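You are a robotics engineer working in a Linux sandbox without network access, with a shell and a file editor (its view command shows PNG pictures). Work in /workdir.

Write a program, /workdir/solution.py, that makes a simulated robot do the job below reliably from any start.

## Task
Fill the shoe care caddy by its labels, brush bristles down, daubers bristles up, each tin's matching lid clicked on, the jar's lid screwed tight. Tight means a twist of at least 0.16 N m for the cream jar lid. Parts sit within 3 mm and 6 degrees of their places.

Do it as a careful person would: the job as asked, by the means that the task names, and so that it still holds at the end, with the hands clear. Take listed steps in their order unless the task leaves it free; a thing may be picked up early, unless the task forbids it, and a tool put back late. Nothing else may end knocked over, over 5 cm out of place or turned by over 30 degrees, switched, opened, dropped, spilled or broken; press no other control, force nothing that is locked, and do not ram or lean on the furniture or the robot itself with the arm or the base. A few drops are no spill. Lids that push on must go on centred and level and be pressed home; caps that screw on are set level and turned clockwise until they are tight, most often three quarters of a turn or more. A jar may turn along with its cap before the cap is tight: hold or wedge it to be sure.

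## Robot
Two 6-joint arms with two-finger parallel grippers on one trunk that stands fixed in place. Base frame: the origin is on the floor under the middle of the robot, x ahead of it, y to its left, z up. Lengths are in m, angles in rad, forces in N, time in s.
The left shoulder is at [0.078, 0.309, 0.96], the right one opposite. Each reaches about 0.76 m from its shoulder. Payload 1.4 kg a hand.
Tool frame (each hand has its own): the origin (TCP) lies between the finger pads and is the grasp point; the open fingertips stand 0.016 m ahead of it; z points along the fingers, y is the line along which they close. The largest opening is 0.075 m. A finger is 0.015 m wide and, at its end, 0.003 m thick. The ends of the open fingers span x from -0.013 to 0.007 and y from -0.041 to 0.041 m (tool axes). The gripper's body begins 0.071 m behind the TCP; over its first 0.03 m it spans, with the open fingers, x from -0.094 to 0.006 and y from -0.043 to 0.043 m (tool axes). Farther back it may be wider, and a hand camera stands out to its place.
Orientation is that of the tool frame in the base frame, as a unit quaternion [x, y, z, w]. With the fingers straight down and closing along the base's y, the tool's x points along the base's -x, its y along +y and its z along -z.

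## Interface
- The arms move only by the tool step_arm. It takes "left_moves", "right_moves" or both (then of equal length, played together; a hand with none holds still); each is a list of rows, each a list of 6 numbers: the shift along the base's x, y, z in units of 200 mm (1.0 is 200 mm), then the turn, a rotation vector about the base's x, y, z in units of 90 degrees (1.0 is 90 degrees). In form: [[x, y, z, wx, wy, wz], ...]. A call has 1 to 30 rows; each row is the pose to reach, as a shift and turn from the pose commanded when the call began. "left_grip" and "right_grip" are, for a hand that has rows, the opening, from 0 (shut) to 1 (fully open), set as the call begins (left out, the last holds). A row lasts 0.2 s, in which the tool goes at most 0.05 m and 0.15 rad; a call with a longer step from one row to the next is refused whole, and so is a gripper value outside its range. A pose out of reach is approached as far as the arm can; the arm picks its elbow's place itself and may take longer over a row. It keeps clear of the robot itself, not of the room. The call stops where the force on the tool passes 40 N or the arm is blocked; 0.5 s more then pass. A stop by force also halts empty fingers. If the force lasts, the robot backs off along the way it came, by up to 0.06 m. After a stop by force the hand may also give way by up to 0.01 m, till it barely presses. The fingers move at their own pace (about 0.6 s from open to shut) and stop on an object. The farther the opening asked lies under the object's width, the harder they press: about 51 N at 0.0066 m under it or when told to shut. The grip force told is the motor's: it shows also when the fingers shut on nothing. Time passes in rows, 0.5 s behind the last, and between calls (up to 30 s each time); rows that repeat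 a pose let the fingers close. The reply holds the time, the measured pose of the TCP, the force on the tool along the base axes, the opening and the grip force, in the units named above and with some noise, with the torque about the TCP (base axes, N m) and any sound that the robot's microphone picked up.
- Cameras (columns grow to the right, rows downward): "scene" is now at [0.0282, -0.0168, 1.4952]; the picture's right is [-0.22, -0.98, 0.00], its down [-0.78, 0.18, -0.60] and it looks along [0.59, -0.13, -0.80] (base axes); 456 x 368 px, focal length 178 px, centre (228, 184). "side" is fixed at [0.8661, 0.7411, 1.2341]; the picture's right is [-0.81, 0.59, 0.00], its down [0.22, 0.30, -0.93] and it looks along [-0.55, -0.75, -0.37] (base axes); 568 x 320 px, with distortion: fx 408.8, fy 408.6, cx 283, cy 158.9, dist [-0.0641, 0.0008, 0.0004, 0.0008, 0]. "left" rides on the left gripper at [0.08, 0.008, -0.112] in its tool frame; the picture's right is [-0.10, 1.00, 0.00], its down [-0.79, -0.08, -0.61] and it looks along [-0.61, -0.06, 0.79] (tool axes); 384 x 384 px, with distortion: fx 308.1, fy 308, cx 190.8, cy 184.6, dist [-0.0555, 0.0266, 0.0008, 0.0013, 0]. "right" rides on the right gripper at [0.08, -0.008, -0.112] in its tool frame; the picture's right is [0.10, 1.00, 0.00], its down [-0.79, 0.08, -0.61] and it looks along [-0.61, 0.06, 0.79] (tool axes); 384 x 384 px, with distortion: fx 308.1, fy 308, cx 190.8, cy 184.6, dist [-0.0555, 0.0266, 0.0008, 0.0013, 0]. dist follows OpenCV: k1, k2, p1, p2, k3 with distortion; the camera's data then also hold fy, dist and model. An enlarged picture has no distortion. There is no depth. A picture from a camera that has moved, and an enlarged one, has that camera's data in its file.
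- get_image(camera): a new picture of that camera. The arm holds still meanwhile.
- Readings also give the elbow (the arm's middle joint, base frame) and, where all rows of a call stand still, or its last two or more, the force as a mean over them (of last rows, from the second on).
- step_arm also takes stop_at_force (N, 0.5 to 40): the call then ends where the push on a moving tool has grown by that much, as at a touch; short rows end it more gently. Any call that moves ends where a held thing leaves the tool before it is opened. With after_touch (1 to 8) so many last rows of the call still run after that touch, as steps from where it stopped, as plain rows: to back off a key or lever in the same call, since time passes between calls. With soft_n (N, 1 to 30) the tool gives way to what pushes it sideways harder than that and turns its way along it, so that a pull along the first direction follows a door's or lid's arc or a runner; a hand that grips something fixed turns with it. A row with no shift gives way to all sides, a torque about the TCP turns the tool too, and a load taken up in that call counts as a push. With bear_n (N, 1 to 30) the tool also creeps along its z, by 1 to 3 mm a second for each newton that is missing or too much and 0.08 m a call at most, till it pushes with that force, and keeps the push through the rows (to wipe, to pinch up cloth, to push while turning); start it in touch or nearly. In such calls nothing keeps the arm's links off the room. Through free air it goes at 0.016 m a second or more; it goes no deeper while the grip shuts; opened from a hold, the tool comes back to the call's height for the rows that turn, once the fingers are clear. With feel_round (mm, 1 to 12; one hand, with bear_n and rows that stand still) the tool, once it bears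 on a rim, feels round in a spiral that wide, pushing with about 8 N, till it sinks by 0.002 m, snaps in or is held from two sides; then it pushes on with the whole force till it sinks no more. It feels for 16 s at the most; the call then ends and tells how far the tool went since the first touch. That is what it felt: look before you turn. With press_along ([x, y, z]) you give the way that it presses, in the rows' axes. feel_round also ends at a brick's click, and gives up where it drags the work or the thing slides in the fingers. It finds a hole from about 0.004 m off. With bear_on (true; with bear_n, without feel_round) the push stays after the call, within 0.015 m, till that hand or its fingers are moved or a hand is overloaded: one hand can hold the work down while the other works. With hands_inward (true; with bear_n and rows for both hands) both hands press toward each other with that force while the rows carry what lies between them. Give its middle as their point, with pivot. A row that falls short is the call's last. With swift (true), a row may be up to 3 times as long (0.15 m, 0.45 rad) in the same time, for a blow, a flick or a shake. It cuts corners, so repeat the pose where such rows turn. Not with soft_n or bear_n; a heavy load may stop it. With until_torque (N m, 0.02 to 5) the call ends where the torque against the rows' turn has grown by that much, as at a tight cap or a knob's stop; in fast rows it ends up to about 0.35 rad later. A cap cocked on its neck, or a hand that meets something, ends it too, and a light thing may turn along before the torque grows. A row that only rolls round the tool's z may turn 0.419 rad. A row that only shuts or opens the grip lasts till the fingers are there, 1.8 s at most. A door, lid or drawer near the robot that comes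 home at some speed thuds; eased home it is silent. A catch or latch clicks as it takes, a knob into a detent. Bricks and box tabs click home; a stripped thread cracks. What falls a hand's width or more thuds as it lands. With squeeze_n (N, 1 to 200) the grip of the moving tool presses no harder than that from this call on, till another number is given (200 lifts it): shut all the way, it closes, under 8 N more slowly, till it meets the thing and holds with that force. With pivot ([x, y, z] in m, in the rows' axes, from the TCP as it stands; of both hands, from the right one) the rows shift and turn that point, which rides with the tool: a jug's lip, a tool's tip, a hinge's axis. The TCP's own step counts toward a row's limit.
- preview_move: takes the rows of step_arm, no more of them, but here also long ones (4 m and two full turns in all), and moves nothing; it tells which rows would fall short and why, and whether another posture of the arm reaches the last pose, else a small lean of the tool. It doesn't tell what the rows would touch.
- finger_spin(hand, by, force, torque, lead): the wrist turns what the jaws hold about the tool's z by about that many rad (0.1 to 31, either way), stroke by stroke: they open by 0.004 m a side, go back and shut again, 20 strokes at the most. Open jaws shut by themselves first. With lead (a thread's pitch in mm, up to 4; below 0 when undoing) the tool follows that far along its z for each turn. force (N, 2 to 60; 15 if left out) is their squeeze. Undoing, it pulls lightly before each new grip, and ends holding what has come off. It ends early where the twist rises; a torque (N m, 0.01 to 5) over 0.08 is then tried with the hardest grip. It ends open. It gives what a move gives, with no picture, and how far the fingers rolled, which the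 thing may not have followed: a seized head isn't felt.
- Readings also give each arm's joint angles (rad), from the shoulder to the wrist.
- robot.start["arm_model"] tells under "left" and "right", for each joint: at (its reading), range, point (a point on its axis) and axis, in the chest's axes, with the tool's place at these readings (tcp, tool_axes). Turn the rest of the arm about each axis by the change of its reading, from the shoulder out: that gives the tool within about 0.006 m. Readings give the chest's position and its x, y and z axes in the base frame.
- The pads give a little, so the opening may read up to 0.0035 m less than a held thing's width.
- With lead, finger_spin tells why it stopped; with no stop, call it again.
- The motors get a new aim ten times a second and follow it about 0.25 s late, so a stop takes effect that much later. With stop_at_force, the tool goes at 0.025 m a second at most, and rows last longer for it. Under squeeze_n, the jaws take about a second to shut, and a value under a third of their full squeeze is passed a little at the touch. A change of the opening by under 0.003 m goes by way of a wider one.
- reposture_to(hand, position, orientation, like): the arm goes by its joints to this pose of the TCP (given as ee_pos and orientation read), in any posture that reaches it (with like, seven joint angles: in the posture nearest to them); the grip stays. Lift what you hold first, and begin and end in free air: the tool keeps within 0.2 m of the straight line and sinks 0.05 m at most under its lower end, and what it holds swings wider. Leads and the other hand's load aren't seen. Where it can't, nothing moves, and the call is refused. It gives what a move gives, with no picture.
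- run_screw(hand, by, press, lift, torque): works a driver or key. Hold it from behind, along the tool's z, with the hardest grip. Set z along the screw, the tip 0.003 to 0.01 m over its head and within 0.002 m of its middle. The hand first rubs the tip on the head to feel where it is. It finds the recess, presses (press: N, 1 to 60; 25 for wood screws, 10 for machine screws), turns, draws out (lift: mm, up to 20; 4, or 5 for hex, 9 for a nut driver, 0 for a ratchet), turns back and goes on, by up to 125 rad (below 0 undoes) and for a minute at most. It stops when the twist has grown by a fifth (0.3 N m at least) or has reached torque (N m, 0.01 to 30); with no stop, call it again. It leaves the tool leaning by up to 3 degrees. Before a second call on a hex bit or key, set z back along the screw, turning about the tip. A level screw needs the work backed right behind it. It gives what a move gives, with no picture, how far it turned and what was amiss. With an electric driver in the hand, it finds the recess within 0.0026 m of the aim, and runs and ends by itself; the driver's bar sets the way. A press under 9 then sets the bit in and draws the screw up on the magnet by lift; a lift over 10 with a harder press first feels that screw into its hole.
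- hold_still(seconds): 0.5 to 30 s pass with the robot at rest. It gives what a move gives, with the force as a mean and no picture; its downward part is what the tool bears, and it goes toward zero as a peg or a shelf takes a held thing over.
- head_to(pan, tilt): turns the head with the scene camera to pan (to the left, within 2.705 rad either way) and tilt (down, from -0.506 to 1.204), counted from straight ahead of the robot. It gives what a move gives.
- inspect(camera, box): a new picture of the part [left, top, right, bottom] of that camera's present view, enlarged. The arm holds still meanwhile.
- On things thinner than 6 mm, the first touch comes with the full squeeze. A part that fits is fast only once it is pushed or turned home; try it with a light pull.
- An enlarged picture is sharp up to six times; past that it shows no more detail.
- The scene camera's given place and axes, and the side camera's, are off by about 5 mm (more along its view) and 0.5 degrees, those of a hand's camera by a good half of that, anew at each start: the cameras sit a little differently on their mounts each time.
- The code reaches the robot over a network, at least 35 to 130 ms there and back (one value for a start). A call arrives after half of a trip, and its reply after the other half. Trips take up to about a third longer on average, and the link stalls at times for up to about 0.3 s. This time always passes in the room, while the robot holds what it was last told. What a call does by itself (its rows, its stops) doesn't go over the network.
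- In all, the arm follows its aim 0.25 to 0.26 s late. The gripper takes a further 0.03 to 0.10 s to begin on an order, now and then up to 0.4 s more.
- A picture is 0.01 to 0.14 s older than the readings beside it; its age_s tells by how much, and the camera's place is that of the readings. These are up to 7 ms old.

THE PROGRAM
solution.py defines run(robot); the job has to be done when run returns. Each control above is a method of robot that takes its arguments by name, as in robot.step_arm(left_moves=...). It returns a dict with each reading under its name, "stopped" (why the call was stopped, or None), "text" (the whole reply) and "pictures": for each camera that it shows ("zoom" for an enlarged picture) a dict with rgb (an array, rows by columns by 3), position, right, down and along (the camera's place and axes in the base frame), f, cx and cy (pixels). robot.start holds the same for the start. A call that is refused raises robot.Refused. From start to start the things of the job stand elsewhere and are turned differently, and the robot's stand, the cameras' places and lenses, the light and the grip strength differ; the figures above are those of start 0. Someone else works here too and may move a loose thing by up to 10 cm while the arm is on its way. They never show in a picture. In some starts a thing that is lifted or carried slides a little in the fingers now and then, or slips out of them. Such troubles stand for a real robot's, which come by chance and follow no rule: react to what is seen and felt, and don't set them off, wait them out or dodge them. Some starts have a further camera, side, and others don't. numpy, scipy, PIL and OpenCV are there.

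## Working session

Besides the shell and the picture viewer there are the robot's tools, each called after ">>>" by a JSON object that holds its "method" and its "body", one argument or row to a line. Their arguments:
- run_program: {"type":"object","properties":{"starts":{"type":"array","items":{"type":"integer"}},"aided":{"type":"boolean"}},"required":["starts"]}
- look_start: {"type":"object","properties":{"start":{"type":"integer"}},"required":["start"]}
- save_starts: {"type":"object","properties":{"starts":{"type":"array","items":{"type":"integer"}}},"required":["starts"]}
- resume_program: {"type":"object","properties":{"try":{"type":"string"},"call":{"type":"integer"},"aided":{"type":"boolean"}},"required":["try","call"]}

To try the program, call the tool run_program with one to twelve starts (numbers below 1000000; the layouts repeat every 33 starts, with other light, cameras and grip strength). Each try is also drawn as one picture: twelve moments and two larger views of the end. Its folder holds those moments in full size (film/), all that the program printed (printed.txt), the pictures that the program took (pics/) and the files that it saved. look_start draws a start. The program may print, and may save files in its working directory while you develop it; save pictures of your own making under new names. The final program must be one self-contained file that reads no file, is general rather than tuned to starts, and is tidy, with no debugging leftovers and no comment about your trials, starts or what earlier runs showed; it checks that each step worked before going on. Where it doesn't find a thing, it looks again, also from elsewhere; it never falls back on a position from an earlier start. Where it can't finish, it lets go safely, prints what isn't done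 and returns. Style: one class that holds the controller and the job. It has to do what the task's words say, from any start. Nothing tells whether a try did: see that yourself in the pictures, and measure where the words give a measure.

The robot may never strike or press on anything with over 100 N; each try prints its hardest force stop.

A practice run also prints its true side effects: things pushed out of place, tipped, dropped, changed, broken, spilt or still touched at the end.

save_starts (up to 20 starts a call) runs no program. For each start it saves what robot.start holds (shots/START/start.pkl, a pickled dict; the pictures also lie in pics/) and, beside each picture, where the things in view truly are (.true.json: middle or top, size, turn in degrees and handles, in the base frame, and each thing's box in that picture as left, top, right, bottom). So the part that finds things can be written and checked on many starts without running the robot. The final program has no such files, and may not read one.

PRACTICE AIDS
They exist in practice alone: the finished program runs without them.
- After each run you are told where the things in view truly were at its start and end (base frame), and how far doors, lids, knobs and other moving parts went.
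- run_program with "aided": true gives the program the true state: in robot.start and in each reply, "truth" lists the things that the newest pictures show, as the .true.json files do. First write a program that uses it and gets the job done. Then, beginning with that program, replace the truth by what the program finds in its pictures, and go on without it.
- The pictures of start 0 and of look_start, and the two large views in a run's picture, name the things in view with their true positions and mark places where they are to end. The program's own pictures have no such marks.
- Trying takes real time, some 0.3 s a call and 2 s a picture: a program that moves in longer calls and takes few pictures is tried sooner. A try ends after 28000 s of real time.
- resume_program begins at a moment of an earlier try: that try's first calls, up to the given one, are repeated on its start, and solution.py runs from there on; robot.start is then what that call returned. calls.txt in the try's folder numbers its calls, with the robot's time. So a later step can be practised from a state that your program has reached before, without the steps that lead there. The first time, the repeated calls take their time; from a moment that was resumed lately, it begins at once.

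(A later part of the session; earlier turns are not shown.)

```bash
cd /workdir && cat src/b_tables.py src/c_aaa.py
```

```text
# ---------------------------------------------------------------- the work station

# Each paint's colour, lit from above once the board is balanced to its own, and the shades it takes in shadow and gloss.
COLOURS = {
    'any': ((128, 128, 128), 0.0, 9.0),
    'board': ((137, 158, 125), 0.4, 1.5),
    'rim': ((200, 170, 120), 0.4, 1.5),
    'wood': ((140, 88, 54), 0.3, 1.6),
    'pocket': ((100, 60, 38), 0.2, 2.0),
    'paper': ((240, 235, 215), 0.4, 1.3),
    'metal': ((175, 178, 168), 0.4, 1.6),
    'black': ((42, 42, 41), 0.1, 1.7),
    'black wax': ((64, 64, 61), 0.3, 2.0),
    'hair': ((46, 36, 25), 0.15, 1.8),
    'brown': ((130, 78, 43), 0.3, 1.5),
    'brown wax': ((88, 58, 42), 0.3, 1.7),
    'red': ((163, 35, 29), 0.3, 1.5),
    'red wax': ((125, 47, 44), 0.3, 1.6),
    'green': ((68, 114, 87), 0.25, 1.5),
    'china': ((215, 215, 203), 0.45, 1.4),
    'cream': ((245, 238, 198), 0.45, 1.3),
    'beech': ((185, 143, 85), 0.35, 1.4),
    'yellow': ((236, 203, 112), 0.35, 1.3),
}
# An upright face is darker, and the board's light shifts its hue.
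SIDE_SHADE, SIDE_HUE = 0.6, np.array([-0.08, -0.13])
PAINTS = list(COLOURS)
TYPICAL, DARKEST, BRIGHTEST = (np.array([c[k] for c in COLOURS.values()], float) for k in range(3))

BOARD_HEIGHT = 0.76
TABLE = np.array([-190, 600, -800, 800, -50, -11]) * MM
BOARD = np.array([-152.5, 112.5, -410, 410, -11, 0]) * MM
STANDS = [(10, 190), (-55, 190)]
FIXTURES = np.array([(-94, 94, -153, 153, 0, 8), (-91, 8, -150, 150, 0, 21), (8, 91, -150, 150, 0, 27),
                     (8, 91, -150, -48, 0, 42)] + [(x - 16, x + 16, y - 16, y + 16, 0, 25) for x, y in STANDS]) * MM
GROUND = np.vstack([TABLE, BOARD, FIXTURES])
# The shoe rack, its spare shelf, the shoes and the spray bottle stand behind the board.
KEEP_OUT = np.array([(177, 450, -58, 202, -11, 6), (177, 450, -58, 202, 128, 156), (205, 450, -58, 202, 0, 190),
                     (118, 450, 222, 500, -11, 7), (132, 450, -345, -185, -11, 122), (195, 450, -380, -58, -11, 160),
                     (250, 450, -380, -58, -11, 260), (158, 265, -450, -378, -11, 240)]) * MM
# By how many degrees the fingers may meet a part askew, to turn it as they close, where no square grasp will do.
ASKEW = {'brush': (4, 7, 10, 13), 'block': (12, 24), 'lid': (8,), 'cap': (8,)}
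# How much better a picture must fit a part that lies on its side or upside down, than one that stands.
ODDNESS = {'tin': (0, 0.3, 0.3), 'lid': (0, 0.3, 0.3), 'cap': (0, 0.3, 0.3), 'jar': (0, 0, 0.2),
           'brush': (0, 0.15, 0.15), 'dauber': (0, 0.25, 0.3), 'block': (0, 0.05, 0.05)}
WORK_AREA = np.array([-190, 175, -530, 540, -11, 60]) * MM

LABELS = joined([contour(rectangle(*label), ('paper', 'wood'), spacing=5.0) for label in (
    [(-86.8, -69.6, y - 28.15, y + 28.15, 22.5) for y in (111, 37, -37, -111)]
    + [(17.2, 34.5, 54.4, 110.6, 27.9), (17.2, 34.5, -44.2, 2.1, 27.9),
       (17.2, 34.5, -97.3, -50.9, 42.9), (17.2, 34.5, -147.3, -100.9, 42.9)])])
LANDMARKS = joined(
    [LABELS,
     contour(rectangle(-145.7, -131.6, -50.1, 50.1, 0.5), ('paper', 'board'), spacing=6.0),
     contour(rectangle(-148.8, 108.8, -406.3, 406.3, 0.3), ('board', 'rim'), spacing=12.0)]
    + [contour(rim, ('pocket', 'wood'), spacing=6.0) for rim in (
        [circle(-36.5, y, 21, 26.9) for y in (111, 37, -37)]
        + [circle(-36.5, -111, 21, 23.3), circle(65.5, -73.8, 42, 7.4, 14), circle(65.5, -123.8, 42, 7.4, 14),
           rectangle(43.7, 83.9, 21.5, 143.3, 27), rectangle(50.3, 77.5, -39.6, -2.4, 27)])])


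def tin_shape(paint):
    return loft([(0, 0, paint), (24.9, 0, paint), (26, 1.1, paint), (26, 12.3, paint), (26.6, 12.8, paint),
                 (26.6, 14.2, paint), (25.3, 14.7, 'metal'), (25.3, 25.6, 'metal'), (24.8, 26.2, 'metal'),
                 (24, 26.9, f'{paint} wax'), (0, 26.9, paint)])


def lid_shape(paint, radius, height):
    return loft([(0, 0, paint), (radius, 0, paint), (radius - 0.4, height - 0.8, paint), (0, height, paint)])


def dauber_shape(paint):
    return loft([(0, 0, 'beech'), (6, 0, 'beech'), (7, 1, 'beech'), (7, 66.3, 'beech'), (12.4, 74, 'beech'),
                 (12.4, 81.3, 'beech'), (11.6, 82.2, 'beech'), (10.3, 82.4, paint), (10.8, 97.4, paint), (0, 98, paint)])


JAR = loft([(0, 0, 'china'), (20.4, 0, 'china'), (22.6, 2.3, 'china'), (22.6, 16.1, 'green'), (22.6, 35.8, 'china'),
            (22.6, 38.4, 'china'), (21.6, 40.1, 'china'), (19.4, 40.8, 'china'), (19.4, 51.2, 'china'),
            (18.9, 52, 'china'), (18.2, 52, 'cream'), (0, 52, 'cream')])
BRUSH = loft([(0, 0, 'any'), (0.01, 0, 'any'), (0.01, 4, 'hair'), (0.01, 21.8, 'beech'), (2.2, 22.4, 'beech'),
              (3.8, 24, 'beech'), (4.4, 26.2, 'beech'), (4.4, 32.6, 'beech'), (3.8, 34.8, 'beech'),
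              (2.2, 36.4, 'beech'), (0.01, 37, 'beech'), (0, 37, 'beech')], core=(55.6, 14.6))
BLOCK = loft([(r, z, 'yellow') for r, z in ((0, 0), (0.01, 0), (1, 0.27), (1.73, 1), (2, 2), (2, 32), (1.73, 33),
                                            (1, 33.73), (0.01, 34), (0, 34))], core=(15.9, 10.8))

# The block's faces, the printed one first, each with x along its longer side.
BLOCK_FACES = pose(17 * MM * Z) @ np.array(
    [pose(turn=turn * np.pi / 2) @ pose(half * MM * Z) for turn, half in (
        (0 * Y, 17), (2 * Y, 17), (Y, 18), (-Y, 18), (X, 13), (-X, 13))])


def grasps_of(shape, nips):
    """Tool poses on a solid that put the nip at these (x, height, depth), pitched all round; with their costs."""
    yaws = [0] if shape.round or shape.half[0] > 0.03 else [0, np.pi / 2]
    table = [(pose(np.array([x, 0, height]) * MM, yaw * Z) @ spin(Y, pitch) @ FINGERS_DOWN
              @ pose(-NIP + depth * MM * Z), 0.15 * rank + 0.2 * (yaw > 0))
             for rank, (x, height, depth) in enumerate(nips) for yaw in yaws for pitch in np.arange(-36, 36) * 5 * DEG]
    tools, costs = (np.array(column) for column in zip(*table))
    palm = np.vstack([BODY_BALLS, [(x * MM, 0, -0.06, 0.008) for x in range(-60, 10, 10)]])
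    free = (shape_distance(shape, np.eye(4), apply(tools, palm[:, :3])) > palm[:, 3]).all(1)
    return Record(tools=tools[free], costs=costs[free], widths=2 * (abs(tools[free, :2, 1]) @ shape.half))


def part(name, kind, shape, nips, slot=None, depth=0, on=None):
    """A thing to stow, which goes so deep into its slot (x, y, rim) or onto another part."""
    seat = pose((np.array(slot) - depth * Z) * MM, np.pi / 2 * Z) if slot else None
    grasps = grasps_of(shape, nips)
    return Record(name=name, kind=kind, shape=shape, grasps=grasps, seat=seat, depth=depth * MM, on=on,
                  lift=0.03 if kind == 'dauber' else 0.015, pose=None, last=None, placed=False, done=False,
                  moves=0, failures=0, doubts=0, penalty=np.zeros((2, len(grasps.costs))))


def all_parts():
    """The parts in the order in which they least hinder one another."""
    parts = [part('suede block', 'block', BLOCK, [(0, 18, 2), (0, 23, 0), (0, 28, 0), (0, 20, -6)], (63.9, -21, 27), 16.8),
             part('brush', 'brush', BRUSH, [(0, 27, 0), (0, 30, 0), (20, 28, 0), (-20, 28, 0)], (63.8, 82.4, 27), 16.8)]
    lid_nips = [(0, 9.5, 0), (0, 11, 0)]
    for paint, y in (('black', 111), ('brown', 37), ('red', -37)):
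        tin = part(f'{paint} tin', 'tin', tin_shape(paint), [(0, 20.5, 0)], (-36.5, y, 21), 10.7)
        parts += [tin, part(f'{paint} lid', 'lid', lid_shape(paint, 28.4, 15), lid_nips, depth=11.7, on=tin)]
    jar = part('cream jar', 'jar', JAR, [(0, 24, 4), (0, 29, 0)], (-36.5, -111, 21), 10.7)
    return parts + [
        jar, part('jar lid', 'cap', lid_shape('green', 23.3, 16), lid_nips, depth=12.5, on=jar),
        part('black dauber', 'dauber', dauber_shape('black'), [(0, 76, 4)], (65.5, -73.8, 42), 32),
        part('white dauber', 'dauber', dauber_shape('china'), [(0, 76, 4)], (65.5, -123.8, 42), 32)]


def ground_height(points):
    height = np.full(points.shape[:-1], TABLE[5])
    for box in GROUND[1:]:
        over = ((points[..., :2] > box[0:4:2]) & (points[..., :2] < box[1:4:2])).all(-1)
        height = np.where(over, np.maximum(height, box[5]), height)
    return height


def levelled(shape, T):
    """The pose turned about the solid's middle till the face that is most nearly down lies level."""
    up = T[2, :3]
    faces = [Z * np.sign(up[2])] + ([unit(up * (1, 1, 0))] if shape.round else [X * np.sign(up[0]), Y * np.sign(up[1])])
    face = T[:3, :3] @ max(faces, key=lambda face: face @ up)
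    centre = middle(shape, T)
    return pose(centre, unit(np.cross(face, Z)) * np.arccos(min(face[2], 1))) @ pose(-centre) @ T


def resting(shape, T):
    """The nearby pose in which a solid lies flat on what is under its middle."""
    centre, level = middle(shape, T), levelled(shape, T)
    sagging = spin(np.cross(Z, level[:3, 2]), np.arange(-6, 7) * DEG * (abs(level[2, 2]) < 0.5))
    flat = pose(centre) @ sagging @ pose(-centre) @ level
    flat = raised(flat, ground_height(centre) - apply(flat, shape.hull)[..., 2].min(1))
    return flat[middle(shape, flat)[:, 2].argmin()]


def tippings(shape, T):
    """Poses in which a solid is tipped over an edge or a corner of the board that is near."""
    centre, level = middle(shape, T), levelled(shape, T)
    over = np.maximum(BOARD[0:4:2] - centre[:2], centre[:2] - BOARD[1:4:2])
    ways = [np.sign(centre[k]) * (X, Y)[k] for k in (0, 1) if -0.012 < over[k] < shape.half.max() + 0.015]
    ways += [unit(sum(ways))] if len(ways) == 2 else []
    return [pose(centre, angle * DEG * np.cross(Z, way)) @ pose(-centre) @ level for way in ways for angle in (13, 25)]


def lookalikes(part, T):
    """Other attitudes in which the part looks much the same: the block rolled over, a lying jar end for end."""
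    quarters = (1, 2, 3) if part.kind == 'block' else (2,) if part.kind == 'jar' and abs(T[2, 2]) < 0.5 else ()
    half = part.shape.height / 2 * Z
    return [T @ pose(half, k * np.pi / 2 * Y) @ pose(-half) for k in quarters]


def support_gaps(shape, T):
    """How far a solid is from the table, and from the board."""
    points = apply(T, np.vstack([shape.hull, shape.skin.points[::2]]))
    return np.stack([points[..., 2].min(-1) - TABLE[5], box_distance(points, [BOARD]).min(-1)], -1)


def resting_turns(shape):
    """The ways a solid can rest, each in several yaws and about its middle: upright, on a side, upside down."""
    half_turn = spin(Z, np.arange(12) * 15 * DEG)
    full_turn = spin(Z, np.arange(16) * 22.5 * DEG)
    upright = half_turn[:1] if shape.round else half_turn
    sides = [spin(X, np.pi / 2)] + ([spin(Y, np.pi / 2)] if not shape.round and shape.half[0] < shape.height else [])
    lying = np.concatenate([full_turn @ side for side in sides])
    return [turns @ pose(-shape.height / 2 * Z) for turns in (upright, lying, upright @ spin(X, np.pi))]


def middle(shape, T):
    return T[..., :3, 3] + T[..., :3, 2] * shape.height / 2


def symmetries(shape):
    """Turns about its own axis that leave a solid as it was."""
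    return spin(Z, np.arange(0, 360, 15 if shape.round else 180) * DEG)


def turned_like(shape, T, other):
    """The pose T, turned about the solid's own axis to come nearest to the other pose."""
    turn = (inv(T) @ other)[:3, :3]
    angle = np.arctan2(turn[1, 0] - turn[0, 1], turn[0, 0] + turn[1, 1])
    return T @ spin(Z, angle if shape.round else np.pi * round(angle / np.pi))


def leanings(angles, axis, height):
    """No tilt, and tilts to both sides by some degrees, about an axis through a solid at some height."""
    angles = np.r_[0, angles, np.negative(angles)] * DEG
    return pose(height * Z, angles[:, None] * axis) @ pose(-height * Z), abs(angles)


class CaddyJob:
    """The robot's controller and the job that it does."""

    def __init__(self, robot):
        self.robot = robot
        self.random = np.random.default_rng(0)
        self.parts = all_parts()
        self.arms = [self.new_arm('left', 1), self.new_arm('right', -1)]
        self.base = np.eye(4)
        self.scene = None
        self.reply = robot.start
        self.sounds = ''
        self.searches = 0

    def solids(self, *without):
        """Shape and pose of each part whose place is known."""
        return [(p.shape, p.pose) for p in self.parts if p.pose is not None and not any(p is w for w in without)]
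```

```bash
cd /workdir && cat src/c_vision.py
```

```text
    # ------------------------------------------------------------ pictures

    @staticmethod
    def view_of(picture, camera):
        """A picture with the pose of its camera."""
        return Record(image=picture['rgb'].astype(np.float32), camera=camera, f=picture['f'],
                      centre=np.array([picture['cx'], picture['cy']]) - 0.5, gain=np.ones(3), hand=None)

    @staticmethod
    def project(view, points):
        p = (points - view.camera[:3, 3]) @ view.camera[:3, :3]
        return p[..., :2] / np.maximum(p[..., 2:], 1e-3) * view.f + view.centre

    @staticmethod
    def sample(image, pixels):
        flat = pixels.reshape(-1, 2).astype(np.float32)
        grid = np.resize(flat, (len(flat) // 512 + 1, 512, 2))
        values = cv2.remap(image, grid, None, cv2.INTER_LINEAR, borderMode=cv2.BORDER_REPLICATE)
        return values.reshape(-1, *image.shape[2:])[:len(flat)].reshape(pixels.shape[:-1] + image.shape[2:])

    @staticmethod
    def framed(view, pixels, margin=3):
        return ((pixels > margin) & (pixels < np.array(view.image.shape[1::-1]) - 1 - margin)).all(-1)

    @staticmethod
    def likeness(colours, paints, side):
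        """How well balanced colours fit the paints with these indices, on faces that are so far upright (0 to 1)."""
        def hue(c):
            c = c + 0.08 * c.sum(-1, keepdims=True) + 6
            return np.log(c[..., ::2] / c[..., 1:2])

        side = np.asarray(side, float)
        seen, wanted = hue(colours) - side[..., None] * SIDE_HUE, hue(TYPICAL[paints])
        share = np.clip((seen * wanted).sum(-1) / ((wanted ** 2).sum(-1) + 1e-6), 0.8 - 0.15 * side, 1.2)
        miss = norm(seen - share[..., None] * wanted) / (0.06 + 0.06 * side + 0.12 * norm(wanted))
        shade = (colours.sum(-1) + 1) / TYPICAL[paints].sum(-1) / (1 - side * (1 - SIDE_SHADE))
        off = np.log(np.clip(shade, DARKEST[paints] + 1e-6, BRIGHTEST[paints]) / shade) / 0.2
        return np.where(np.asarray(paints) > 0, np.exp(-0.5 * (miss ** 2 + off ** 2)), 1.0)

    def any_likeness(self, colours, paints):
        return np.maximum(self.likeness(colours, paints, 0), self.likeness(colours, paints, 1))

    def visible(self, view, points, solids=(), fixtures=True):
        """Which points the view shows, past the gripper, the caddy and the given (shape, pose) solids."""
        pixels = self.project(view, points)
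        shown = self.framed(view, pixels)
        if view.hand:
            cover = self.sample(view.hand.mask, pixels)
            outside = abs(apply(inv(view.hand.tool), points)[:, 1]) > view.hand.opening / 2 - 0.5 * MM
            shown &= (cover < 1.5) & ~((cover > 0) & outside)
        steps = np.array([1.5, 3, 5, 8, 12, 17, 23, 30, 39, 50, 63, 78, 96, 118]) * MM
        rays = points[shown, None] + unit(view.camera[:3, 3] - points[shown])[:, None] * steps[:, None]
        depth = box_distance(rays, FIXTURES) if fixtures else np.ones(rays.shape[:2])
        for shape, T in solids:
            depth = np.minimum(depth, shape_distance(shape, T, rays))
        shown[shown] = depth.min(1, initial=1.0) > -0.25 * MM
        return shown

    def edge_candidates(self, view, edges, axes, spread, reach):
        """The steps in colour across each expected edge, and how a motion about the axes shifts that edge."""
        pixels = self.project(view, edges.points)
        along = unit(self.project(view, edges.points + 1e-4 * edges.tangents) - pixels)
        across = along[:, ::-1] * [1, -1]
        across *= np.sign(((self.project(view, edges.points + 1e-4 * edges.outward) - pixels) * across)
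                          .sum(1))[:, None]
        nudges = axes @ pose(*np.split(spread.T * 0.01, 2, 1)) @ inv(axes)
        jacobian = ((self.project(view, apply(nudges, edges.points)) - pixels) * across).sum(-1).T * 100
        width = np.clip(reach * np.median(norm(jacobian)), 3.5, 90)
        pitch = 0.5 if width < 12 else 1.0
        offsets = np.arange(-round(width / pitch) - 8, round(width / pitch) + 9) * pitch
        line = pixels[:, None] + offsets[:, None] * across[:, None]
        profile = sum(self.sample(view.image, line + k * along[:, None]) for k in (-1, 0, 1)) * view.gain / 3
        n = round(1 / pitch)
        step = np.roll(profile, -n, 1) - np.roll(profile, n, 1)
        size = norm(step)
        before, after = np.roll(size, 1, 1), np.roll(size, -1, 1)
        peak = (size >= before) & (size > after) & (size > 7) & (abs(offsets) <= width) & self.framed(view, line)
        contrast = size / (norm(profile) + 60)
        strength = np.where(peak, contrast / (contrast + 0.12), 0)
        row = np.arange(len(pixels))[:, None]
        best = np.argsort(-strength, 1)[:, :10]
        place = offsets + 0.5 * pitch * (after - before) / np.maximum(2 * size - before - after, 1e-6)

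        inner, outer = edges.paints[:, :1], edges.paints[:, 1:]
        agrees = (unit(step[row, best]) * unit(TYPICAL[outer] - TYPICAL[inner])).sum(-1)
        fits_in = self.any_likeness(profile[row, np.maximum(best - 3 * n, 0)], inner)
        beyond = profile[row, np.minimum(best + 3 * n, len(offsets) - 1)]
        fits_out = np.where(outer > 0, self.any_likeness(beyond, outer), 1 - self.any_likeness(beyond, inner))
        polarity = np.where(outer > 0, np.clip(agrees * 2, 0, 1), 1.0)
        polarity = np.where(inner == PAINTS.index('pocket'), np.maximum(polarity, 0.5), polarity)
        strength = strength[row, best] * (0.25 + 0.75 * fits_in) * (0.5 + 0.5 * fits_out) * polarity
        return Record(jacobian=jacobian, places=place[row, best], strength=strength, width=np.full(len(pixels), width))

    def align(self, views, edges_in, axes, spread):
        """Finds the small motion about the axes that lays expected edges on those in the pictures.

        edges_in(view, motion) gives the visible edges after a motion; spread is a root of the motion's
        covariance. The result holds the motion, its six numbers, their covariance and the share of edges met.
        """
        x = np.zeros(6)
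        fit = Record(motion=np.eye(4), step=x, covariance=spread @ spread.T, support=0.0, count=0)
        for reach, tries in ((2.5, 48), (0.8, 16), (0.0, 1), (0.0, 1)):
            seen = [(view, edges_in(view, fit.motion)) for view in views]
            seen = [self.edge_candidates(view, edges, axes, spread, reach)
                    for view, edges in seen if len(edges.points)]
            if not seen:
                break
            found = joined(seen)
            J, n = found.jacobian, len(found.width)
            worth = min(1.0, 40 / n)
            steps = self.random.normal(size=(tries, 6)) * reach / 2.2 * (np.arange(tries) > 0)[:, None]
            widest = max(found.width.max() / 6, 1.0)
            for scale in np.geomspace(widest, max(widest / 3, 0.6), 7):
                miss = found.places - (steps @ J.T)[..., None]
                pull = found.strength * np.exp(-0.5 * (miss / scale) ** 2)
                total = pull.sum(-1)
                weight = pull / (total[..., None] + 0.15) * worth / (0.6 * scale) ** 2
                information = (J.T * weight.sum(-1)[:, None]) @ J
                push = (weight * miss).sum(-1) @ J - (x + steps)
                steps += np.linalg.solve(information + np.eye(6), push[..., None])[..., 0]
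            best = np.argmax(worth * np.log1p(total / 0.15).sum(1) - 0.5 * ((x + steps) ** 2).sum(1))
            x = x + steps[best]
            fit = Record(motion=axes @ pose(*np.split(spread @ x, 2)) @ inv(axes), step=spread @ x,
                         covariance=spread @ np.linalg.solve(information[best] + np.eye(6), spread.T),
                         support=float(np.mean(total[best] / (total[best] + 0.15))), count=n)
        return fit

    def fit_shape(self, views, shape, T, sigma, axes=None, others=(), fixtures=True):
        """Refines the pose of a solid; sigma (mm, degrees) is about the axes, or else about its middle."""
        def edges_in(view, motion):
            edges = outline(shape, motion @ T, view.camera[:3, 3])
            return picked(edges, self.visible(view, edges.points, [(shape, motion @ T), *others], fixtures))

        if axes is None:
            axes = pose(middle(shape, T))
        spread = np.diag(np.array(sigma) * np.repeat([MM, DEG], 3))
        if shape.round:
            own = axes[:3, :3].T @ T[:3, 2]
            spread[3:] -= np.outer(own, own) @ spread[3:]
        fit = self.align(views, edges_in, axes, spread)
        fit.pose = fit.motion @ T
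        return fit

    def colour_fit(self, view, shape, T, others=()):
        """How well the solid's paints show where expected, less how far they spill past its outline."""
        eye = view.camera[:3, 3]
        solids = [(shape, T), *others]
        points = apply(T, shape.skin.points)
        normals = shape.skin.normals @ T[:3, :3].T
        facing = (normals * unit(eye - points)).sum(1)
        shown = (facing > 0.15) & self.visible(view, points, solids)
        edges = outline(shape, T, eye)
        edges = picked(edges, (edges.paints[:, 1] == 0) & self.visible(view, edges.points, solids))
        if shown.sum() < 12 or len(edges.points) < 6:
            return 0.0
        paints = shape.skin.paints[shown]
        fits = self.likeness(self.sample(view.image, self.project(view, points[shown])) * view.gain, paints,
                             np.clip(1.2 - 1.4 * normals[shown, 2], 0, 1))
        weight = facing[shown] / np.sqrt(np.bincount(paints, facing[shown])[paints])
        beyond = self.sample(view.image, self.project(view, edges.points + 4 * MM * unit(edges.outward)))
        spill = self.likeness(beyond * view.gain, edges.paints[:, 0], 0)
        return float(np.average(fits, weights=weight) - 0.4 * spill.mean())

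    def print_fit(self, view, T, others=()):
        """How well the block's print shows on its top, and on no other face."""
        score = 0.0
        for index, face in enumerate(T @ BLOCK_FACES):
            line, blank = (apply(face, np.array([(x, y, 0) for x in range(-12, 13) for y in ys]) * MM)
                           for ys in ((-2, -1, 0, 1, 2), (-7.5, 7.5)))
            if (face[:3, 2] @ unit(view.camera[:3, 3] - face[:3, 3]) > 0.2
                    and self.visible(view, np.vstack([line, blank]), others).mean() > 0.9):
                dark, light = (self.sample(view.image, self.project(view, p)).mean() for p in (line, blank))
                ink = np.clip((0.96 - dark / light) / 0.1, 0, 1)
                score += ink - 0.6 if index == 0 else -ink
        return score

    def balance(self, view, gain):
        """Scales the view's colours so that the board has its own; keeps the given gain if it is out of sight."""
        grid = np.mgrid[BOARD[0] + 0.01:BOARD[1]:0.012, BOARD[2] + 0.01:BOARD[3]:0.012, :1].reshape(3, -1).T
        grid = grid[(ground_height(grid) < MM) & self.visible(view, grid)]
        red, green, blue = colours = self.sample(view.image, self.project(view, grid)).T
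        board = (green > red) & (green < 1.35 * red) & (green > 1.08 * blue) & (green < 1.7 * blue) & (green > 60)
        view.gain = TYPICAL[PAINTS.index('board')] / np.median(colours[:, board], 1) if board.sum() > 12 else gain

    def label_contrast(self, view, motions):
        """How much brighter than their surroundings the labels look after each motion of the caddy."""
        light = np.log(cv2.GaussianBlur(view.image[..., 2], (0, 0), 1.5) + 15)
        labels = picked(LABELS, slice(None, None, 3))
        inside, outside = (self.project(view, apply(motions, labels.points + step * MM * labels.outward))
                           for step in (-3.5, 4.5))
        contrast = np.clip(self.sample(light, inside) - self.sample(light, outside), -0.5, 0.7)
        shown = self.framed(view, inside) & self.framed(view, outside)
        return (contrast * shown).sum(-1)

    def fit_landmarks(self, view, axes, spread, guess=np.eye(4)):
        """The motion from where the view expects the caddy and the board to where it shows them."""
        def edges_in(seen_from, motion):
            edges = carried(motion @ guess, marks)
            return picked(edges, self.framed(seen_from, self.project(seen_from, edges.points)))

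        from_guess = Record(**{**vars(view), 'camera': inv(guess) @ view.camera})
        marks = picked(LANDMARKS, self.visible(from_guess, LANDMARKS.points, self.solids()))
        fit = self.align([view], edges_in, axes, spread)
        fit.motion = fit.motion @ guess
        return fit
```

```bash
cd /workdir && cat src/d_survey.py
```

```text
    # ------------------------------------------------------------ finding things

    def zoom(self, camera, lens, pixels, most=6.0):
        """An enlarged picture of the camera that just takes in these pixels of its plain view."""
        size = np.array(lens['rgb'].shape[1::-1], float)
        low, high = pixels.min(0), pixels.max(0)
        half = size / 2 * np.clip(((high - low) / size).max(), 1 / most, 1)
        centre = np.clip((low + high) / 2, half, size - half)
        box = np.r_[centre - half, centre + half].round().astype(int).tolist()
        return self.call('inspect', camera=camera, box=box)['pictures']['zoom']

    def scene_view(self, points, tiles=1):
        """One view of these points through the head camera, joined from enlarged pictures side by side."""
        pixels = self.project(self.view_of(self.scene.lens, self.scene.camera), points)
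        (left, top), (right, bottom) = pixels.min(0), pixels.max(0)
        cuts = np.linspace(left, right, tiles + 1)
        parts = [self.view_of(self.zoom('scene', self.scene.lens, np.array([(a - 2, top), (b + 2, bottom)])),
                              self.scene.camera) for a, b in zip(cuts, cuts[1:])]
        for view in parts:
            self.balance(view, self.scene.gain)
            self.scene.gain = view.gain
        if tiles == 1:
            return view
        size = np.array(view.image.shape[1::-1])
        low = np.min([-p.centre * view.f / p.f for p in parts], 0)
        high = np.max([(size - 1 - p.centre) * view.f / p.f for p in parts], 0)
        grid = np.stack(np.meshgrid(np.arange(low[0], high[0]), np.arange(low[1], high[1])), -1)
        spots = [grid * p.f / view.f + p.centre for p in parts]
        nearest = np.argmax([np.minimum(s, size - 1 - s).min(-1) for s in spots], 0)
        image = np.choose(nearest[..., None], [self.sample(p.image, s) * p.gain for p, s in zip(parts, spots)])
        return Record(**{**vars(view), 'image': image.astype(np.float32), 'centre': -low, 'gain': np.ones(3)})

    def find_caddy(self):
        """Finds the caddy by its labels and makes its frame that of the job."""
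        for pan in (0.0, -0.5, 0.5):
            self.call('head_to', pan=pan, tilt=1.0)
            lens = self.call('get_image', camera='scene')['pictures']['scene']
            camera = frame(lens['position'], lens['right'], lens['down'], lens['along'])
            self.scene = Record(lens=lens, camera=camera, gain=np.ones(3))
            view = self.scene_view(apply(spin(Z, pan), np.array(rectangle(0.2, 0.7, -0.42, 0.3, BOARD_HEIGHT))))
            places = apply(spin(Z, pan), np.mgrid[0.28:0.66:0.005, -0.32:0.22:0.005, :1].reshape(3, -1).T)
            guesses = []
            for yaw in np.arange(-24, 25, 4) * DEG:
                tries = pose(places + BOARD_HEIGHT * Z, (pan + yaw) * Z)
                contrast = self.label_contrast(view, tries)
                guesses.append((contrast.max(), tries[contrast.argmax()]))
            caddy = max(guesses, key=lambda guess: guess[0])[1]
            view.camera = inv(caddy) @ camera
            self.balance(view, view.gain)
            fit = self.fit_landmarks(view, np.eye(4), np.diag([4 * MM, 4 * MM, 12 * MM, 0.4 * DEG, 0.4 * DEG, 2 * DEG]))
            if fit.support > 0.35:
                caddy = caddy @ fit.motion
                self.scene.camera = inv(caddy) @ camera
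                self.base = inv(pose(caddy[:3, 3], np.arctan2(caddy[1, 0], caddy[0, 0]) * Z))
                return True
        return False

    def overview(self):
        """A sharp view of the whole work area through the head camera."""
        corners = np.array(rectangle(*WORK_AREA[:5]) + rectangle(*WORK_AREA[:4], WORK_AREA[5]))
        view = self.scene_view(corners, tiles=3)
        fit = self.fit_landmarks(view, np.eye(4), np.diag([1.5 * MM, 1.5 * MM, 5 * MM] + [0.3 * DEG] * 3))
        if fit.support > 0.3:
            view.camera = self.scene.camera = inv(fit.motion) @ view.camera
        return view

    def paint_maps(self, view):
        colours = cv2.GaussianBlur(view.image, (0, 0), 0.8) * view.gain
        wanted = np.unique(np.concatenate([p.shape.paints for p in self.parts]))
        return {paint: self.likeness(colours, paint, 0.3).astype(np.float32) for paint in wanted}

    def likely_places(self, view, maps, shape, others):
        """The free places of the work area near which the view shows the rarest of the solid's main paints."""
        places = np.mgrid[WORK_AREA[0]:WORK_AREA[1]:0.006, WORK_AREA[2]:WORK_AREA[3]:0.006, :1].reshape(3, -1).T
        middles = places + (ground_height(places) + shape.half.min() / 2)[:, None] * Z
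        pixels = self.project(view, middles + (shape.height - shape.half.min()) / 2 * Z)
        free = self.framed(view, pixels) & (box_distance(places, KEEP_OUT) > 0.005)
        for other, T in others:
            free &= shape_distance(other, T, middles) > 0
        shares = np.bincount(shape.skin.paints, (1 + shape.skin.normals[:, 2]) ** 2)
        main = min(np.nonzero(shares > 0.15 * shares.sum())[0], key=lambda paint: self.sample(maps[paint], pixels).mean())
        reach = int(max(*2 * shape.half, shape.height) * view.f / (view.camera[2, 3] + 0.1))
        near = cv2.dilate(cv2.blur(maps[main], (5, 5)), np.ones((reach, reach)))
        return places[free & (self.sample(near, pixels) > 0.3)]

    def guesses(self, view, maps, shape, turns, places, effort):
        """The likeliest few poses, by colour alone, of a solid that rests at one of the places."""
        found = []
        for turn in turns:
            origins = places + Z * (ground_height(places) - apply(turn, shape.hull)[:, 2].min())[:, None]
            scores = np.zeros(len(origins))
            for group in np.array_split(np.argsort(origins[:, 1]), 4):
                eye = view.camera[:3, 3] - origins[group].mean(0)
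                skin = picked(shape.skin, slice(None, None, 3))
                points = apply(turn, skin.points)
                shown = ((skin.normals @ turn[:3, :3].T * unit(eye - points)).sum(1) > 0.25)
                edges = picked(outline(shape, turn, eye), slice(None, None, 3))
                edges = picked(edges, edges.paints[:, 1] == 0)
                for spots, paints, weight in (
                        (points[shown], skin.paints[shown], 1.0),
                        (edges.points + 7 * MM * unit(edges.outward), edges.paints[:, 0], -0.5)):
                    shares = np.sqrt(np.bincount(paints))
                    for paint in np.unique(paints):
                        pixels = self.project(view, origins[group, None] + spots[paints == paint])
                        hits = self.sample(maps[paint], pixels) * self.framed(view, pixels)
                        scores[group] += weight * hits.mean(1) * shares[paint] / shares.sum()
            for _ in range(2 * effort + (len(turns) == 1)):
                best = scores.argmax()
                found.append((scores[best], pose(origins[best]) @ turn))
                scores[norm(origins - origins[best]) < 0.025] = -1
        return [T for score, T in sorted(found, key=lambda guess: -guess[0])[:effort * (3 + len(turns) // 3)]
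                if score > 0.12]

    def judged(self, view, part, T, sigma, others=()):
        """A refined pose of the part, with a merit from its edges and its colours."""
        fit = self.fit_shape([view], part.shape, T, sigma, others=others)
        fit.part = part
        fit.merit = fit.support + self.colour_fit(view, part.shape, fit.pose, others) if fit.count > 12 else 0.0
        fit.merit -= ODDNESS[part.kind][round(slope(fit.pose) / (90 * DEG))]
        if part.kind == 'block':
            fit.merit += 0.3 * self.print_fit(view, fit.pose, others)
        return fit

    def at_rest(self, view, part, T, spread, others):
        """Fits of the part lying flat on each level that the line of sight meets near this pose."""
        shape, fits = part.shape, []
        sight = middle(shape, T) - view.camera[:3, 3]
        guesses = pose(np.array([0, -4, 4, -8, 8, -12, 12])[:, None] * MM * sight / sight[2]) @ T
        starts = np.array([resting(shape, guess) for guess in guesses])
        misses = abs(middle(shape, starts) - middle(shape, guesses))[:, 2]
        while not fits or misses.min() < 4 * MM:
            start = starts[misses.argmin()]
            misses[abs(starts[:, 2, 3] - start[2, 3]) < 4 * MM] = np.inf
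            near = self.fit_shape([view], shape, start, (spread, spread, 1, 1.5, 1.5, 2 * spread), others=others)
            fits.append(self.judged(view, part, resting(shape, near.pose), (1, 1, 0.3, 0.6, 0.6, 2), others))
            fits[-1].merit -= np.clip(-support_gaps(shape, fits[-1].pose)[1] / 0.02 - 0.1, 0, 0.2)
        return fits

    def aslant(self, view, part, T, spread, others):
        """A fit of the part in any attitude, which counts for less unless both the table and the board prop it."""
        shape = part.shape
        T = self.fit_shape([view], shape, T, (spread, spread, spread, 5, 5, 2 * spread), others=others).pose
        if ground_height(apply(T, shape.hull)).max() < MM:
            sight = middle(shape, T) - view.camera[:3, 3]
            slid = pose(np.arange(-20, 21)[:, None] * MM * sight / sight[2]) @ T
            T = slid[abs(support_gaps(shape, slid).min(1)).argmin()]
        fit = self.judged(view, part, T, (1, 1, 1, 2, 2, 2), others)
        fit.merit -= min(0.02 + abs(support_gaps(shape, fit.pose)).max() / 0.04, 0.15)
        return fit

    def berths(self, part):
        """The part's seat, and for a dauber the stands too."""
        stands = [pose((x * MM, y * MM, 0)) for x, y in STANDS if part.kind == 'dauber']
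        return stands + [self.seat_of(part)] * (part.on is None or part.on.done)

    def in_berth(self, view, part, T, others):
        fit = self.judged(view, part, T, (0.8, 0.8, 1.0 if part.on else 0.4, 1, 1, 1), others)
        fit.merit += 0.1
        return fit

    def located(self, view, part, T, spread, others=()):
        """The best fit of a part near this pose: in a berth, flat on the ground, or aslant."""
        fits = [self.in_berth(view, part, turned_like(part.shape, berth, T), others) for berth in self.berths(part)
                if norm(middle(part.shape, berth) - middle(part.shape, T)) < 0.015]
        fits += self.at_rest(view, part, T, spread, others)
        fits += [self.aslant(view, part, start, spread, others) for start in [T, *tippings(part.shape, T)]]
        best = max(fits, key=lambda fit: fit.merit)
        for other in lookalikes(part, best.pose):
            for fit in [*self.at_rest(view, part, other, spread, others), self.aslant(view, part, other, spread, others)]:
                fit.merit -= 0.03
                fits.append(fit)
        return max(fits, key=lambda fit: fit.merit)

    def sightings(self, view, maps, part, others, effort):
        """Poses at which the view may show the part, each with its merit."""
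        found = [self.in_berth(view, part, T, others) for T in self.berths(part)]
        if part.done:
            found[-1].merit += 0.3
        elif part.last is not None:
            found.append(self.judged(view, part, part.last, [0.7] * 6, others))
            found[-1].merit += 0.3
        places = self.likely_places(view, maps, part.shape, others)
        rough = [self.judged(view, part, T, (4, 4, 1.5, 3, 3, 8), others)
                 for turns in resting_turns(part.shape) if len(places) > 4
                 for T in self.guesses(view, maps, part.shape, turns, places, effort)]
        tried = []
        for fit in sorted(rough, key=lambda fit: -fit.merit):
            centre = middle(part.shape, fit.pose)
            if len(tried) < 4 * effort and sum(norm(centre - other) < 0.02 for other in tried) <= effort:
                tried.append(centre)
                found.append(self.located(view, part, fit.pose, 3, others))
                found[-1].merit -= 0.2 * (ground_height(centre) > MM)
        return found

    def find_parts(self, view, wanted):
        """Gives each wanted part the best pose that the view offers and no likelier part claims."""
        maps = self.paint_maps(view) if wanted else None
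        for part in wanted:
            part.last, part.pose = part.pose, None
        for effort, enough in ((1, 1.25), (2, 0.8)):
            found = [fit for part in wanted if part.pose is None
                     for fit in self.sightings(view, maps, part, self.solids(), effort)]
            for fit in sorted(found, key=lambda fit: -fit.merit):
                part = fit.part
                skin = apply(fit.pose, part.shape.skin.points)
                if part.pose is None and fit.merit > enough and all(
                        np.mean(shape_distance(shape, T, skin) < -MM) < 0.04 for shape, T in self.solids(part.on)):
                    part.pose = fit.pose

    def survey(self):
        """Parks the arms, checks that each part is where it was, and looks for those that are not."""
        self.park()
        view = self.overview()
        shown = [part for part in self.parts if not any(p.on is part and self.seated(p, 2) for p in self.parts)]
        doubtful = [part for part in shown if part.pose is None
                    or self.judged(view, part, part.pose, [0.7] * 6, self.solids(part)).merit < 1.1]
        self.find_parts(view, doubtful)
        for part in doubtful:
            if part.done and part.pose is None:
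                part.pose = self.seat_of(part)
            self.take_stock(part)

    def take_stock(self, part):
        """A part is done once the hand has felt it go home and a picture shows it there."""
        part.done = part.placed and self.seated(part)
        if part.done:
            part.pose = self.seat_of(part)

    def search(self):
        """Looks over the table through the hand cameras for the parts that the head camera does not show."""
        for x, y in [(x, y) for y in (0.3, -0.3, 0.1, -0.1, 0.47, -0.47) for x in (-0.1, 0.09)]:
            missing = [part for part in self.parts if part.pose is None]
            arm = self.arms[y < 0]
            if missing and self.face(arm, np.array([x, y, 0]), 0.16):
                self.find_parts(self.look(arm), missing)
```

```bash
cd /workdir && cat src/e_arm.py
```

```text
    # ------------------------------------------------------------ the arms

    def new_arm(self, name, side):
        start = self.robot.start
        stand = pose((0.06, 0.3 * side, 0.96))
        lens = start['pictures'][name]
        right, along = np.array([-0.0975 * side, 0.9952, 0]), np.array([-0.609, -0.0597 * side, 0.791])
        q = np.delete(start[f'{name}_joint angles'], 2)
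        return Record(name=name, side=side, stand=stand, q=q, aim=stand @ links(side, q)[-1],
                      lead=np.tile(FRICTION_LEAD, (2, 1)), kick=np.tile(KICK_THRESHOLD, (2, 1)), sag=SAG.copy(),
                      slack=np.zeros(6),
                      error=ERROR_MEAN.copy(), covariance=np.diag(ERROR_SPREAD ** 2), seen_at=q,
                      lens=lens, mount=frame((0.08, 0.0078 * side, -0.1116), right, np.cross(along, right), along),
                      gain=np.ones(3), opening=start[f'{name}_grip_width'], force=np.zeros(3), moment=np.zeros(3),
                      held=None, hold=None, taken=None, drag=np.inf)

    def call(self, control, **arguments):
        """Uses one of the robot's controls and takes in the readings that come back."""
        self.reply = reply = getattr(self.robot, control)(**arguments)
        self.sounds += str(reply.get('heard') or '')
        for arm in self.arms:
            if f'{arm.name}_ee_pos' in reply:
                q = self.read_motors(arm, reply)
                arm.slack = self.slack_at(arm, q)
                arm.q, arm.opening = q, reply[f'{arm.name}_grip_width']
                arm.force, arm.moment = (np.array(reply[f'{arm.name}_{key}']) for key in ('wrist_force', 'moment'))
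        return reply

    @staticmethod
    def read_motors(arm, reply):
        """Motor angles, refined beyond their rounding by the finer reading of the tool's pose."""
        q = np.delete(reply[f'{arm.name}_joint angles'], 2)
        read = pose(reply[f'{arm.name}_ee_pos'], Rotation.from_quat(reply[f'{arm.name}_orientation']).as_rotvec())
        rounding = np.repeat([0.1 * MM, 0.11 * DEG], 3)
        miss = gap(arm.stand @ links(arm.side, q)[-1], read) / rounding
        J = jacobian(arm.side, q, np.eye(4)).T / rounding
        return q + np.linalg.solve(J @ J.T + np.eye(6) / (0.1 * DEG) ** 2, J @ miss)

    @staticmethod
    def slack_at(arm, q):
        """On which side of its play each gear will lie once the motor has gone to q."""
        return np.clip(arm.slack - (q - arm.q) / PLAY, -1, 1)

    def links_at(self, arm, q, error=None):
        """Where the arm's links truly are at motor angles q."""
        e = arm.error if error is None else error
        angles = q + e[..., :6] + e[..., 6:12] * (q - JOINT_MIDDLE) + e[..., 12:18] * self.slack_at(arm, q)
        stand = self.base @ arm.stand @ pose(e[..., 18:21], e[..., 21:24])
        chain = [stand @ link for link in links(arm.side, angles)]
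        chain[-1] = moved(chain[-1], e[..., 24:] * self.nearness(arm, q)[..., None])
        return chain

    @staticmethod
    def nearness(arm, q):
        return np.exp(-norm(q - arm.seen_at) / 0.4)

    def tool_at(self, arm, q=None):
        return self.links_at(arm, arm.q if q is None else q)[-1]

    def motors_for(self, arm, tool):
        """Motor angles that truly bring the tool to these poses; NaN where out of reach."""
        e = arm.error
        stand = inv(self.base @ arm.stand @ pose(e[18:21], e[21:24]))
        rest = np.zeros(6)
        for _ in range(2):
            angles = joints(arm.side, stand @ moved(tool, -rest))
            q = (angles - e[:6] + e[6:12] * JOINT_MIDDLE) / (1 + e[6:12])
            way = q - (arm.q + e[12:18] * arm.slack)
            q = np.where(abs(way) < 0.02 * DEG, arm.q, q + e[12:18] * np.sign(way))
            rest = e[24:] * np.nan_to_num(self.nearness(arm, q))[..., None]
        return q

    def reaches(self, arm, tool):
        return joint_room(self.motors_for(arm, tool)) > -0.03

    def run_rows(self, arm, aims, **options):
        """Leads the motors through a list of aims, in rows that the robot accepts; tells whether all were run."""
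        aims = np.array(aims)
        if not np.isfinite(aims).all():
            return False
        aims = np.clip(aims - arm.sag, JOINT_LOW - 0.035, JOINT_HIGH + 0.035)
        poses = np.array([arm.aim, *arm.stand @ links(arm.side, aims)[-1]])
        steps = gap(poses[:-1], poses[1:])
        cuts = np.maximum(norm(steps[:, :3]) / 0.046, norm(steps[:, 3:]) / 0.14).astype(int) + 1
        poses = np.array([moved(poses[k], steps[k] * (i + 1) / n) for k, n in enumerate(cuts) for i in range(n)])
        for first in range(0, len(poses), 30):
            chunk = poses[first:first + 30]
            rows = gap(arm.aim, chunk) / np.repeat([0.2, np.pi / 2], 3)
            reply = self.call('step_arm', **{f'{arm.name}_moves': rows.tolist()}, **options)
            arm.aim = chunk[-1]
            if reply['stopped'] or any('out of reach' in key for key in reply):
                self.reset_aim(arm)
                return False
        return True

    def reset_aim(self, arm):
        """Commands the pose at which the arm stands, after a call that has left its aim elsewhere."""
        for away in (0.0, 0.005, 0.015, 0.03):
            arm.aim = pose((away, 0, away)) @ arm.stand @ links(arm.side, arm.q)[-1]
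            try:
                self.call('reposture_to', hand=arm.name, position=arm.aim[:3, 3].tolist(),
                          orientation=Rotation.from_matrix(arm.aim[:3, :3]).as_quat().tolist(),
                          like=np.insert(arm.q, 2, 0).tolist())
                return
            except self.robot.Refused:
                arm.aim = arm.stand @ links(arm.side, arm.q)[-1]

    def glide(self, arm, path, rest=2, free=True, **options):
        """Follows a path of motor angles, each aim ahead by the joint's friction; learns that in free moves."""
        path, start = np.array(path), arm.q
        steps = np.diff(np.vstack([start, path]), axis=0)
        heading = np.sign(steps) * (abs(steps).sum(0) > 0.03 * DEG)
        aims = path + heading * np.where(heading > 0, arm.lead[1], arm.lead[0]) * burden(path)
        done = self.run_rows(arm, [*aims, *[aims[-1]] * rest, path[-1]], **options)
        if done and free and rest:
            for j in np.nonzero(abs(steps[-3:].sum(0)) > 0.4 * DEG)[0]:
                way = int(heading[-1, j] > 0)
                short = heading[-1, j] * (path[-1, j] - arm.q[j]) / burden(arm.q)[j]
                arm.lead[way, j] = np.clip(arm.lead[way, j] + 0.3 * short, 0.3 * FRICTION_LEAD[j], 2 * FRICTION_LEAD[j])
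        return done

    def kick(self, arm, step):
        """Moves the motors by small steps, with a kick too brief for them to stick and slip."""
        start, way, each = arm.q, (step > 0).astype(int), np.arange(6)
        size = arm.kick[way, each] * burden(start) + abs(step) / KICK_SHARE / (1 + abs(step) / (3 * DEG))
        if not self.run_rows(arm, [start + np.sign(step) * size, start + step]):
            return False
        gone = arm.q - start
        short = np.clip((abs(step) - np.sign(step) * gone) / KICK_SHARE, -0.7 * DEG, 0.7 * DEG)
        short += 0.1 * DEG * (abs(gone) < 0.04 * DEG) * (step != 0)
        arm.kick[way, each] = np.clip(arm.kick[way, each] + 0.3 * short / burden(start), 0.5 * KICK_THRESHOLD,
                                      1.6 * KICK_THRESHOLD)
        slipped = gone * (step == 0) * (abs(gone) > 0.12 * DEG)
        arm.sag = np.clip(arm.sag + 0.8 * slipped - 0.12 * np.sign(step) * short, -FRICTION_LEAD, 1.5 * FRICTION_LEAD)
        return True

    def straight(self, arm, goal, pace=0.012):
        """Motor angles along a straight line to the tool pose, as far as the arm can follow it."""
        start = self.tool_at(arm)
        step = gap(start, goal)
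        count = int(max(norm(step[:3]) / pace, norm(step[3:]) / (5 * pace))) + 1
        path = self.motors_for(arm, moved(start, step * np.arange(1, count + 1)[:, None] / count))
        reached = joint_room(path) > -0.03
        path, reached = path[reached.argmax():], reached[reached.argmax():]
        return path[np.logical_and.accumulate(reached)] if reached[0] else arm.q[None]

    def settle(self, arm, goal, tolerance, hold=pose(NIP), along=Z, tries=10):
        """Brings a frame on the tool to a nearby pose in free air; tells the miss in units of the tolerance.

        The tolerance (mm, degrees) is sideways of the direction along, in height, in tilt and in yaw.
        """
        side, height, tilt, yaw = tolerance
        weights = np.eye(6)
        weights[:2, 2] = -along[:2] / along[2]
        weights /= np.array([side * MM, side * MM, height * MM, tilt * DEG, tilt * DEG, yaw * DEG])[:, None]
        axes = np.kron(np.eye(2), self.base[:3, :3])
        free, learnt = True, (arm.kick.copy(), arm.sag.copy())
        if not self.reaches(arm, goal @ inv(hold)):
            tries = min(tries, 2)
        for attempt in range(tries + 1):
            miss = weights @ gap(self.tool_at(arm) @ hold, goal)
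            worst = max(norm(miss[:2]), abs(miss[2]), norm(miss[3:5]) / 1.3, abs(miss[5]))
            if worst < 1 or attempt == tries or not free:
                if worst > 2:
                    arm.kick, arm.sag = learnt
                return worst
            J = weights @ axes @ jacobian(arm.side, arm.q, hold)
            levers, chosen = norm(J.T), J * JOINT_CHOICES[:, None]
            steps = np.linalg.solve(chosen.swapaxes(1, 2) @ chosen + np.diag((0.1 * levers) ** 2 + 1e-3),
                                    (miss @ chosen)[..., None])[..., 0]
            scatter = (KICK_SCATTER * JOINT_CHOICES + 0.1 * abs(steps)) * levers
            step = steps[np.argmin(norm(miss - steps @ J.T) ** 2 + (0.3 + 0.1 * attempt) * norm(scatter) ** 2)]
            if max(norm(miss[3:5]) / 1.3, abs(miss[5])) > 1:
                step = np.linalg.lstsq(J, miss, rcond=1e-3)[0]
            if abs(step).max() > 1.3 * DEG:
                free = self.glide(arm, self.straight(arm, goal @ inv(hold)))
            else:
                free = self.kick(arm, step + (step != 0) * arm.error[12:18] * (np.sign(step) + arm.slack))

    def bear(self, arm, poses, force):
        """Leads the held part through poses at which it is in touch, while it presses down with a force."""
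        path = self.motors_for(arm, poses @ inv(arm.hold))
        push = np.array([-force * jacobian(arm.side, q, arm.hold)[2] for q in path]) / STIFFNESS
        heading = np.sign(np.diff(np.vstack([arm.q, path]), axis=0)) * (abs(path[-1] - arm.q) > 0.3 * DEG)
        aims = path + push + heading * arm.lead.mean(0) * burden(path)
        return self.run_rows(arm, [*aims, aims[-1], aims[-1]])

    def grip(self, arm, opening, rows=3, **options):
        self.call('step_arm', **{f'{arm.name}_moves': [[0] * 6] * rows,
                                 f'{arm.name}_grip': float(np.clip(opening / FULL_OPENING, 0, 1))}, **options)

    def parked(self, arm):
        """Motor angles with the hand beside the robot, out of the head camera's view of the table."""
        return joints(arm.side, pose((0.11, 0.23 * arm.side, 0.04), 1.1 * arm.side * Z) @ FINGERS_DOWN)

    # ------------------------------------------------------------ the hand cameras

    def gripper_mask(self, arm, view):
        """Marks the pixels that the fingers (1) and the gripper's body (2) cover."""
        seen_from_tool = Record(**{**vars(view), 'camera': arm.mount})
        finger = np.array(FINGER_OUTLINE + [(-66, 0, -70), (7, 0, -70), (7, 25, -70)]) * MM + arm.opening / 2 * Y
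        body = np.array([(8, y, z) for y in (-80, 80) for z in (-54, -100)]) * MM
        mask = np.zeros(view.image.shape[:2], np.uint8)
        for value, corners in ((1, finger), (1, finger * (1, -1, 1)), (2, body)):
            pixels = np.clip(self.project(seen_from_tool, corners), -4000, 4000).round().astype(np.int32)
            cv2.fillConvexPoly(mask, cv2.convexHull(pixels), value)
        return cv2.dilate(mask, np.ones((5, 5))).astype(np.float32)

    def hand_view(self, arm, around=None):
        """A picture through the hand camera, whole or enlarged round some points."""
        plain = self.view_of(arm.lens, self.tool_at(arm) @ arm.mount)
        pixels = np.array([(0, 0), plain.image.shape[1::-1]]) if around is None else self.project(plain, around)
        picture = self.zoom(arm.name, arm.lens, pixels, most=3.0)
        view = self.view_of(picture, self.tool_at(arm) @ arm.mount)
        view.hand = Record(mask=self.gripper_mask(arm, view), tool=self.tool_at(arm), opening=arm.opening)
        self.balance(view, arm.gain)
        arm.gain = view.gain
        return view

    def fit_mount(self, arm, views):
        """Finds the hand camera's true place on the gripper from the outlines of the fingers."""
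        sides = []
        for side in (-1, 1):
            corners = (np.array(FINGER_OUTLINE) + arm.opening / MM / 2 * Y) * (1, side, 1)
            sides += [contour(corners[:3], ('black', 'any'), False, 2.5, side * X),
                      contour(corners[2:], ('black', 'any'), False, 2.5, -Y)]
            sides[-1].outward = np.cross(sides[-1].tangents, Y)
            sides[-2].outward = np.tile(side * Y, (len(sides[-2].points), 1))
        edges = joined(sides)
        views = [Record(**{**vars(view), 'camera': arm.mount}) for view in views]
        fit = self.align(views, lambda _, motion: carried(motion, edges), arm.mount,
                         np.diag([2 * MM, 2 * MM, 4 * MM] + [0.3 * DEG] * 3))
        if fit.support > 0.2:
            arm.mount = inv(fit.motion) @ arm.mount
        return fit

    def calibrate(self, arm, view):
        """Learns the arm's errors from where its camera sees the caddy and the board."""
        fade = np.r_[np.ones(24), [self.nearness(arm, arm.q)] * 6]
        arm.error, arm.seen_at = arm.error * fade, arm.q
        arm.covariance = arm.covariance * np.outer(fade, fade) + np.diag((1 - fade ** 2) * ERROR_SPREAD ** 2)

        def linearised(error):
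            tools = self.links_at(arm, arm.q, error + np.vstack([np.zeros(30), 1e-5 * np.eye(30)]))[-1]
            J = gap(tools[0], tools[1:]).T / 1e-5
            noise = np.diag(np.repeat([0.15 * MM, 0.05 * DEG], 3) ** 2)
            return tools[0], J, J @ arm.covariance @ J.T + noise

        tool, J, covariance = linearised(arm.error)
        view.camera, view.hand.tool = tool @ arm.mount, tool
        axes, spread = pose(tool[:3, 3]), np.linalg.cholesky(covariance)
        if np.trace(covariance[:3, :3]) < (7 * MM) ** 2:
            fit = self.fit_landmarks(view, axes, spread)
        else:
            tries = axes @ pose(*np.split(self.random.normal(size=(30000, 6)) @ spread.T, 2, 1)) @ inv(axes)
            near = np.diag([3 * MM, 3 * MM, 8 * MM] + [1.5 * DEG] * 3)
            fit = max((self.fit_landmarks(view, axes, near, guess)
                       for guess in tries[np.argsort(-self.label_contrast(view, tries))[:6]]),
                      key=lambda fit: fit.support * fit.count)
        if fit.support < 0.3 or fit.count < 15:
            return fit
        seen, error = inv(fit.motion) @ tool, arm.error
        for _ in range(3):
            tool, J, covariance = linearised(error)
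            gain = arm.covariance @ J.T @ np.linalg.inv(covariance)
            error = arm.error + gain @ (gap(tool, seen) + J @ (error - arm.error))
        arm.error = error
        arm.covariance = arm.covariance - gain @ (covariance - fit.covariance) @ gain.T
        view.camera, view.hand.tool = seen @ arm.mount, seen
        return fit
```

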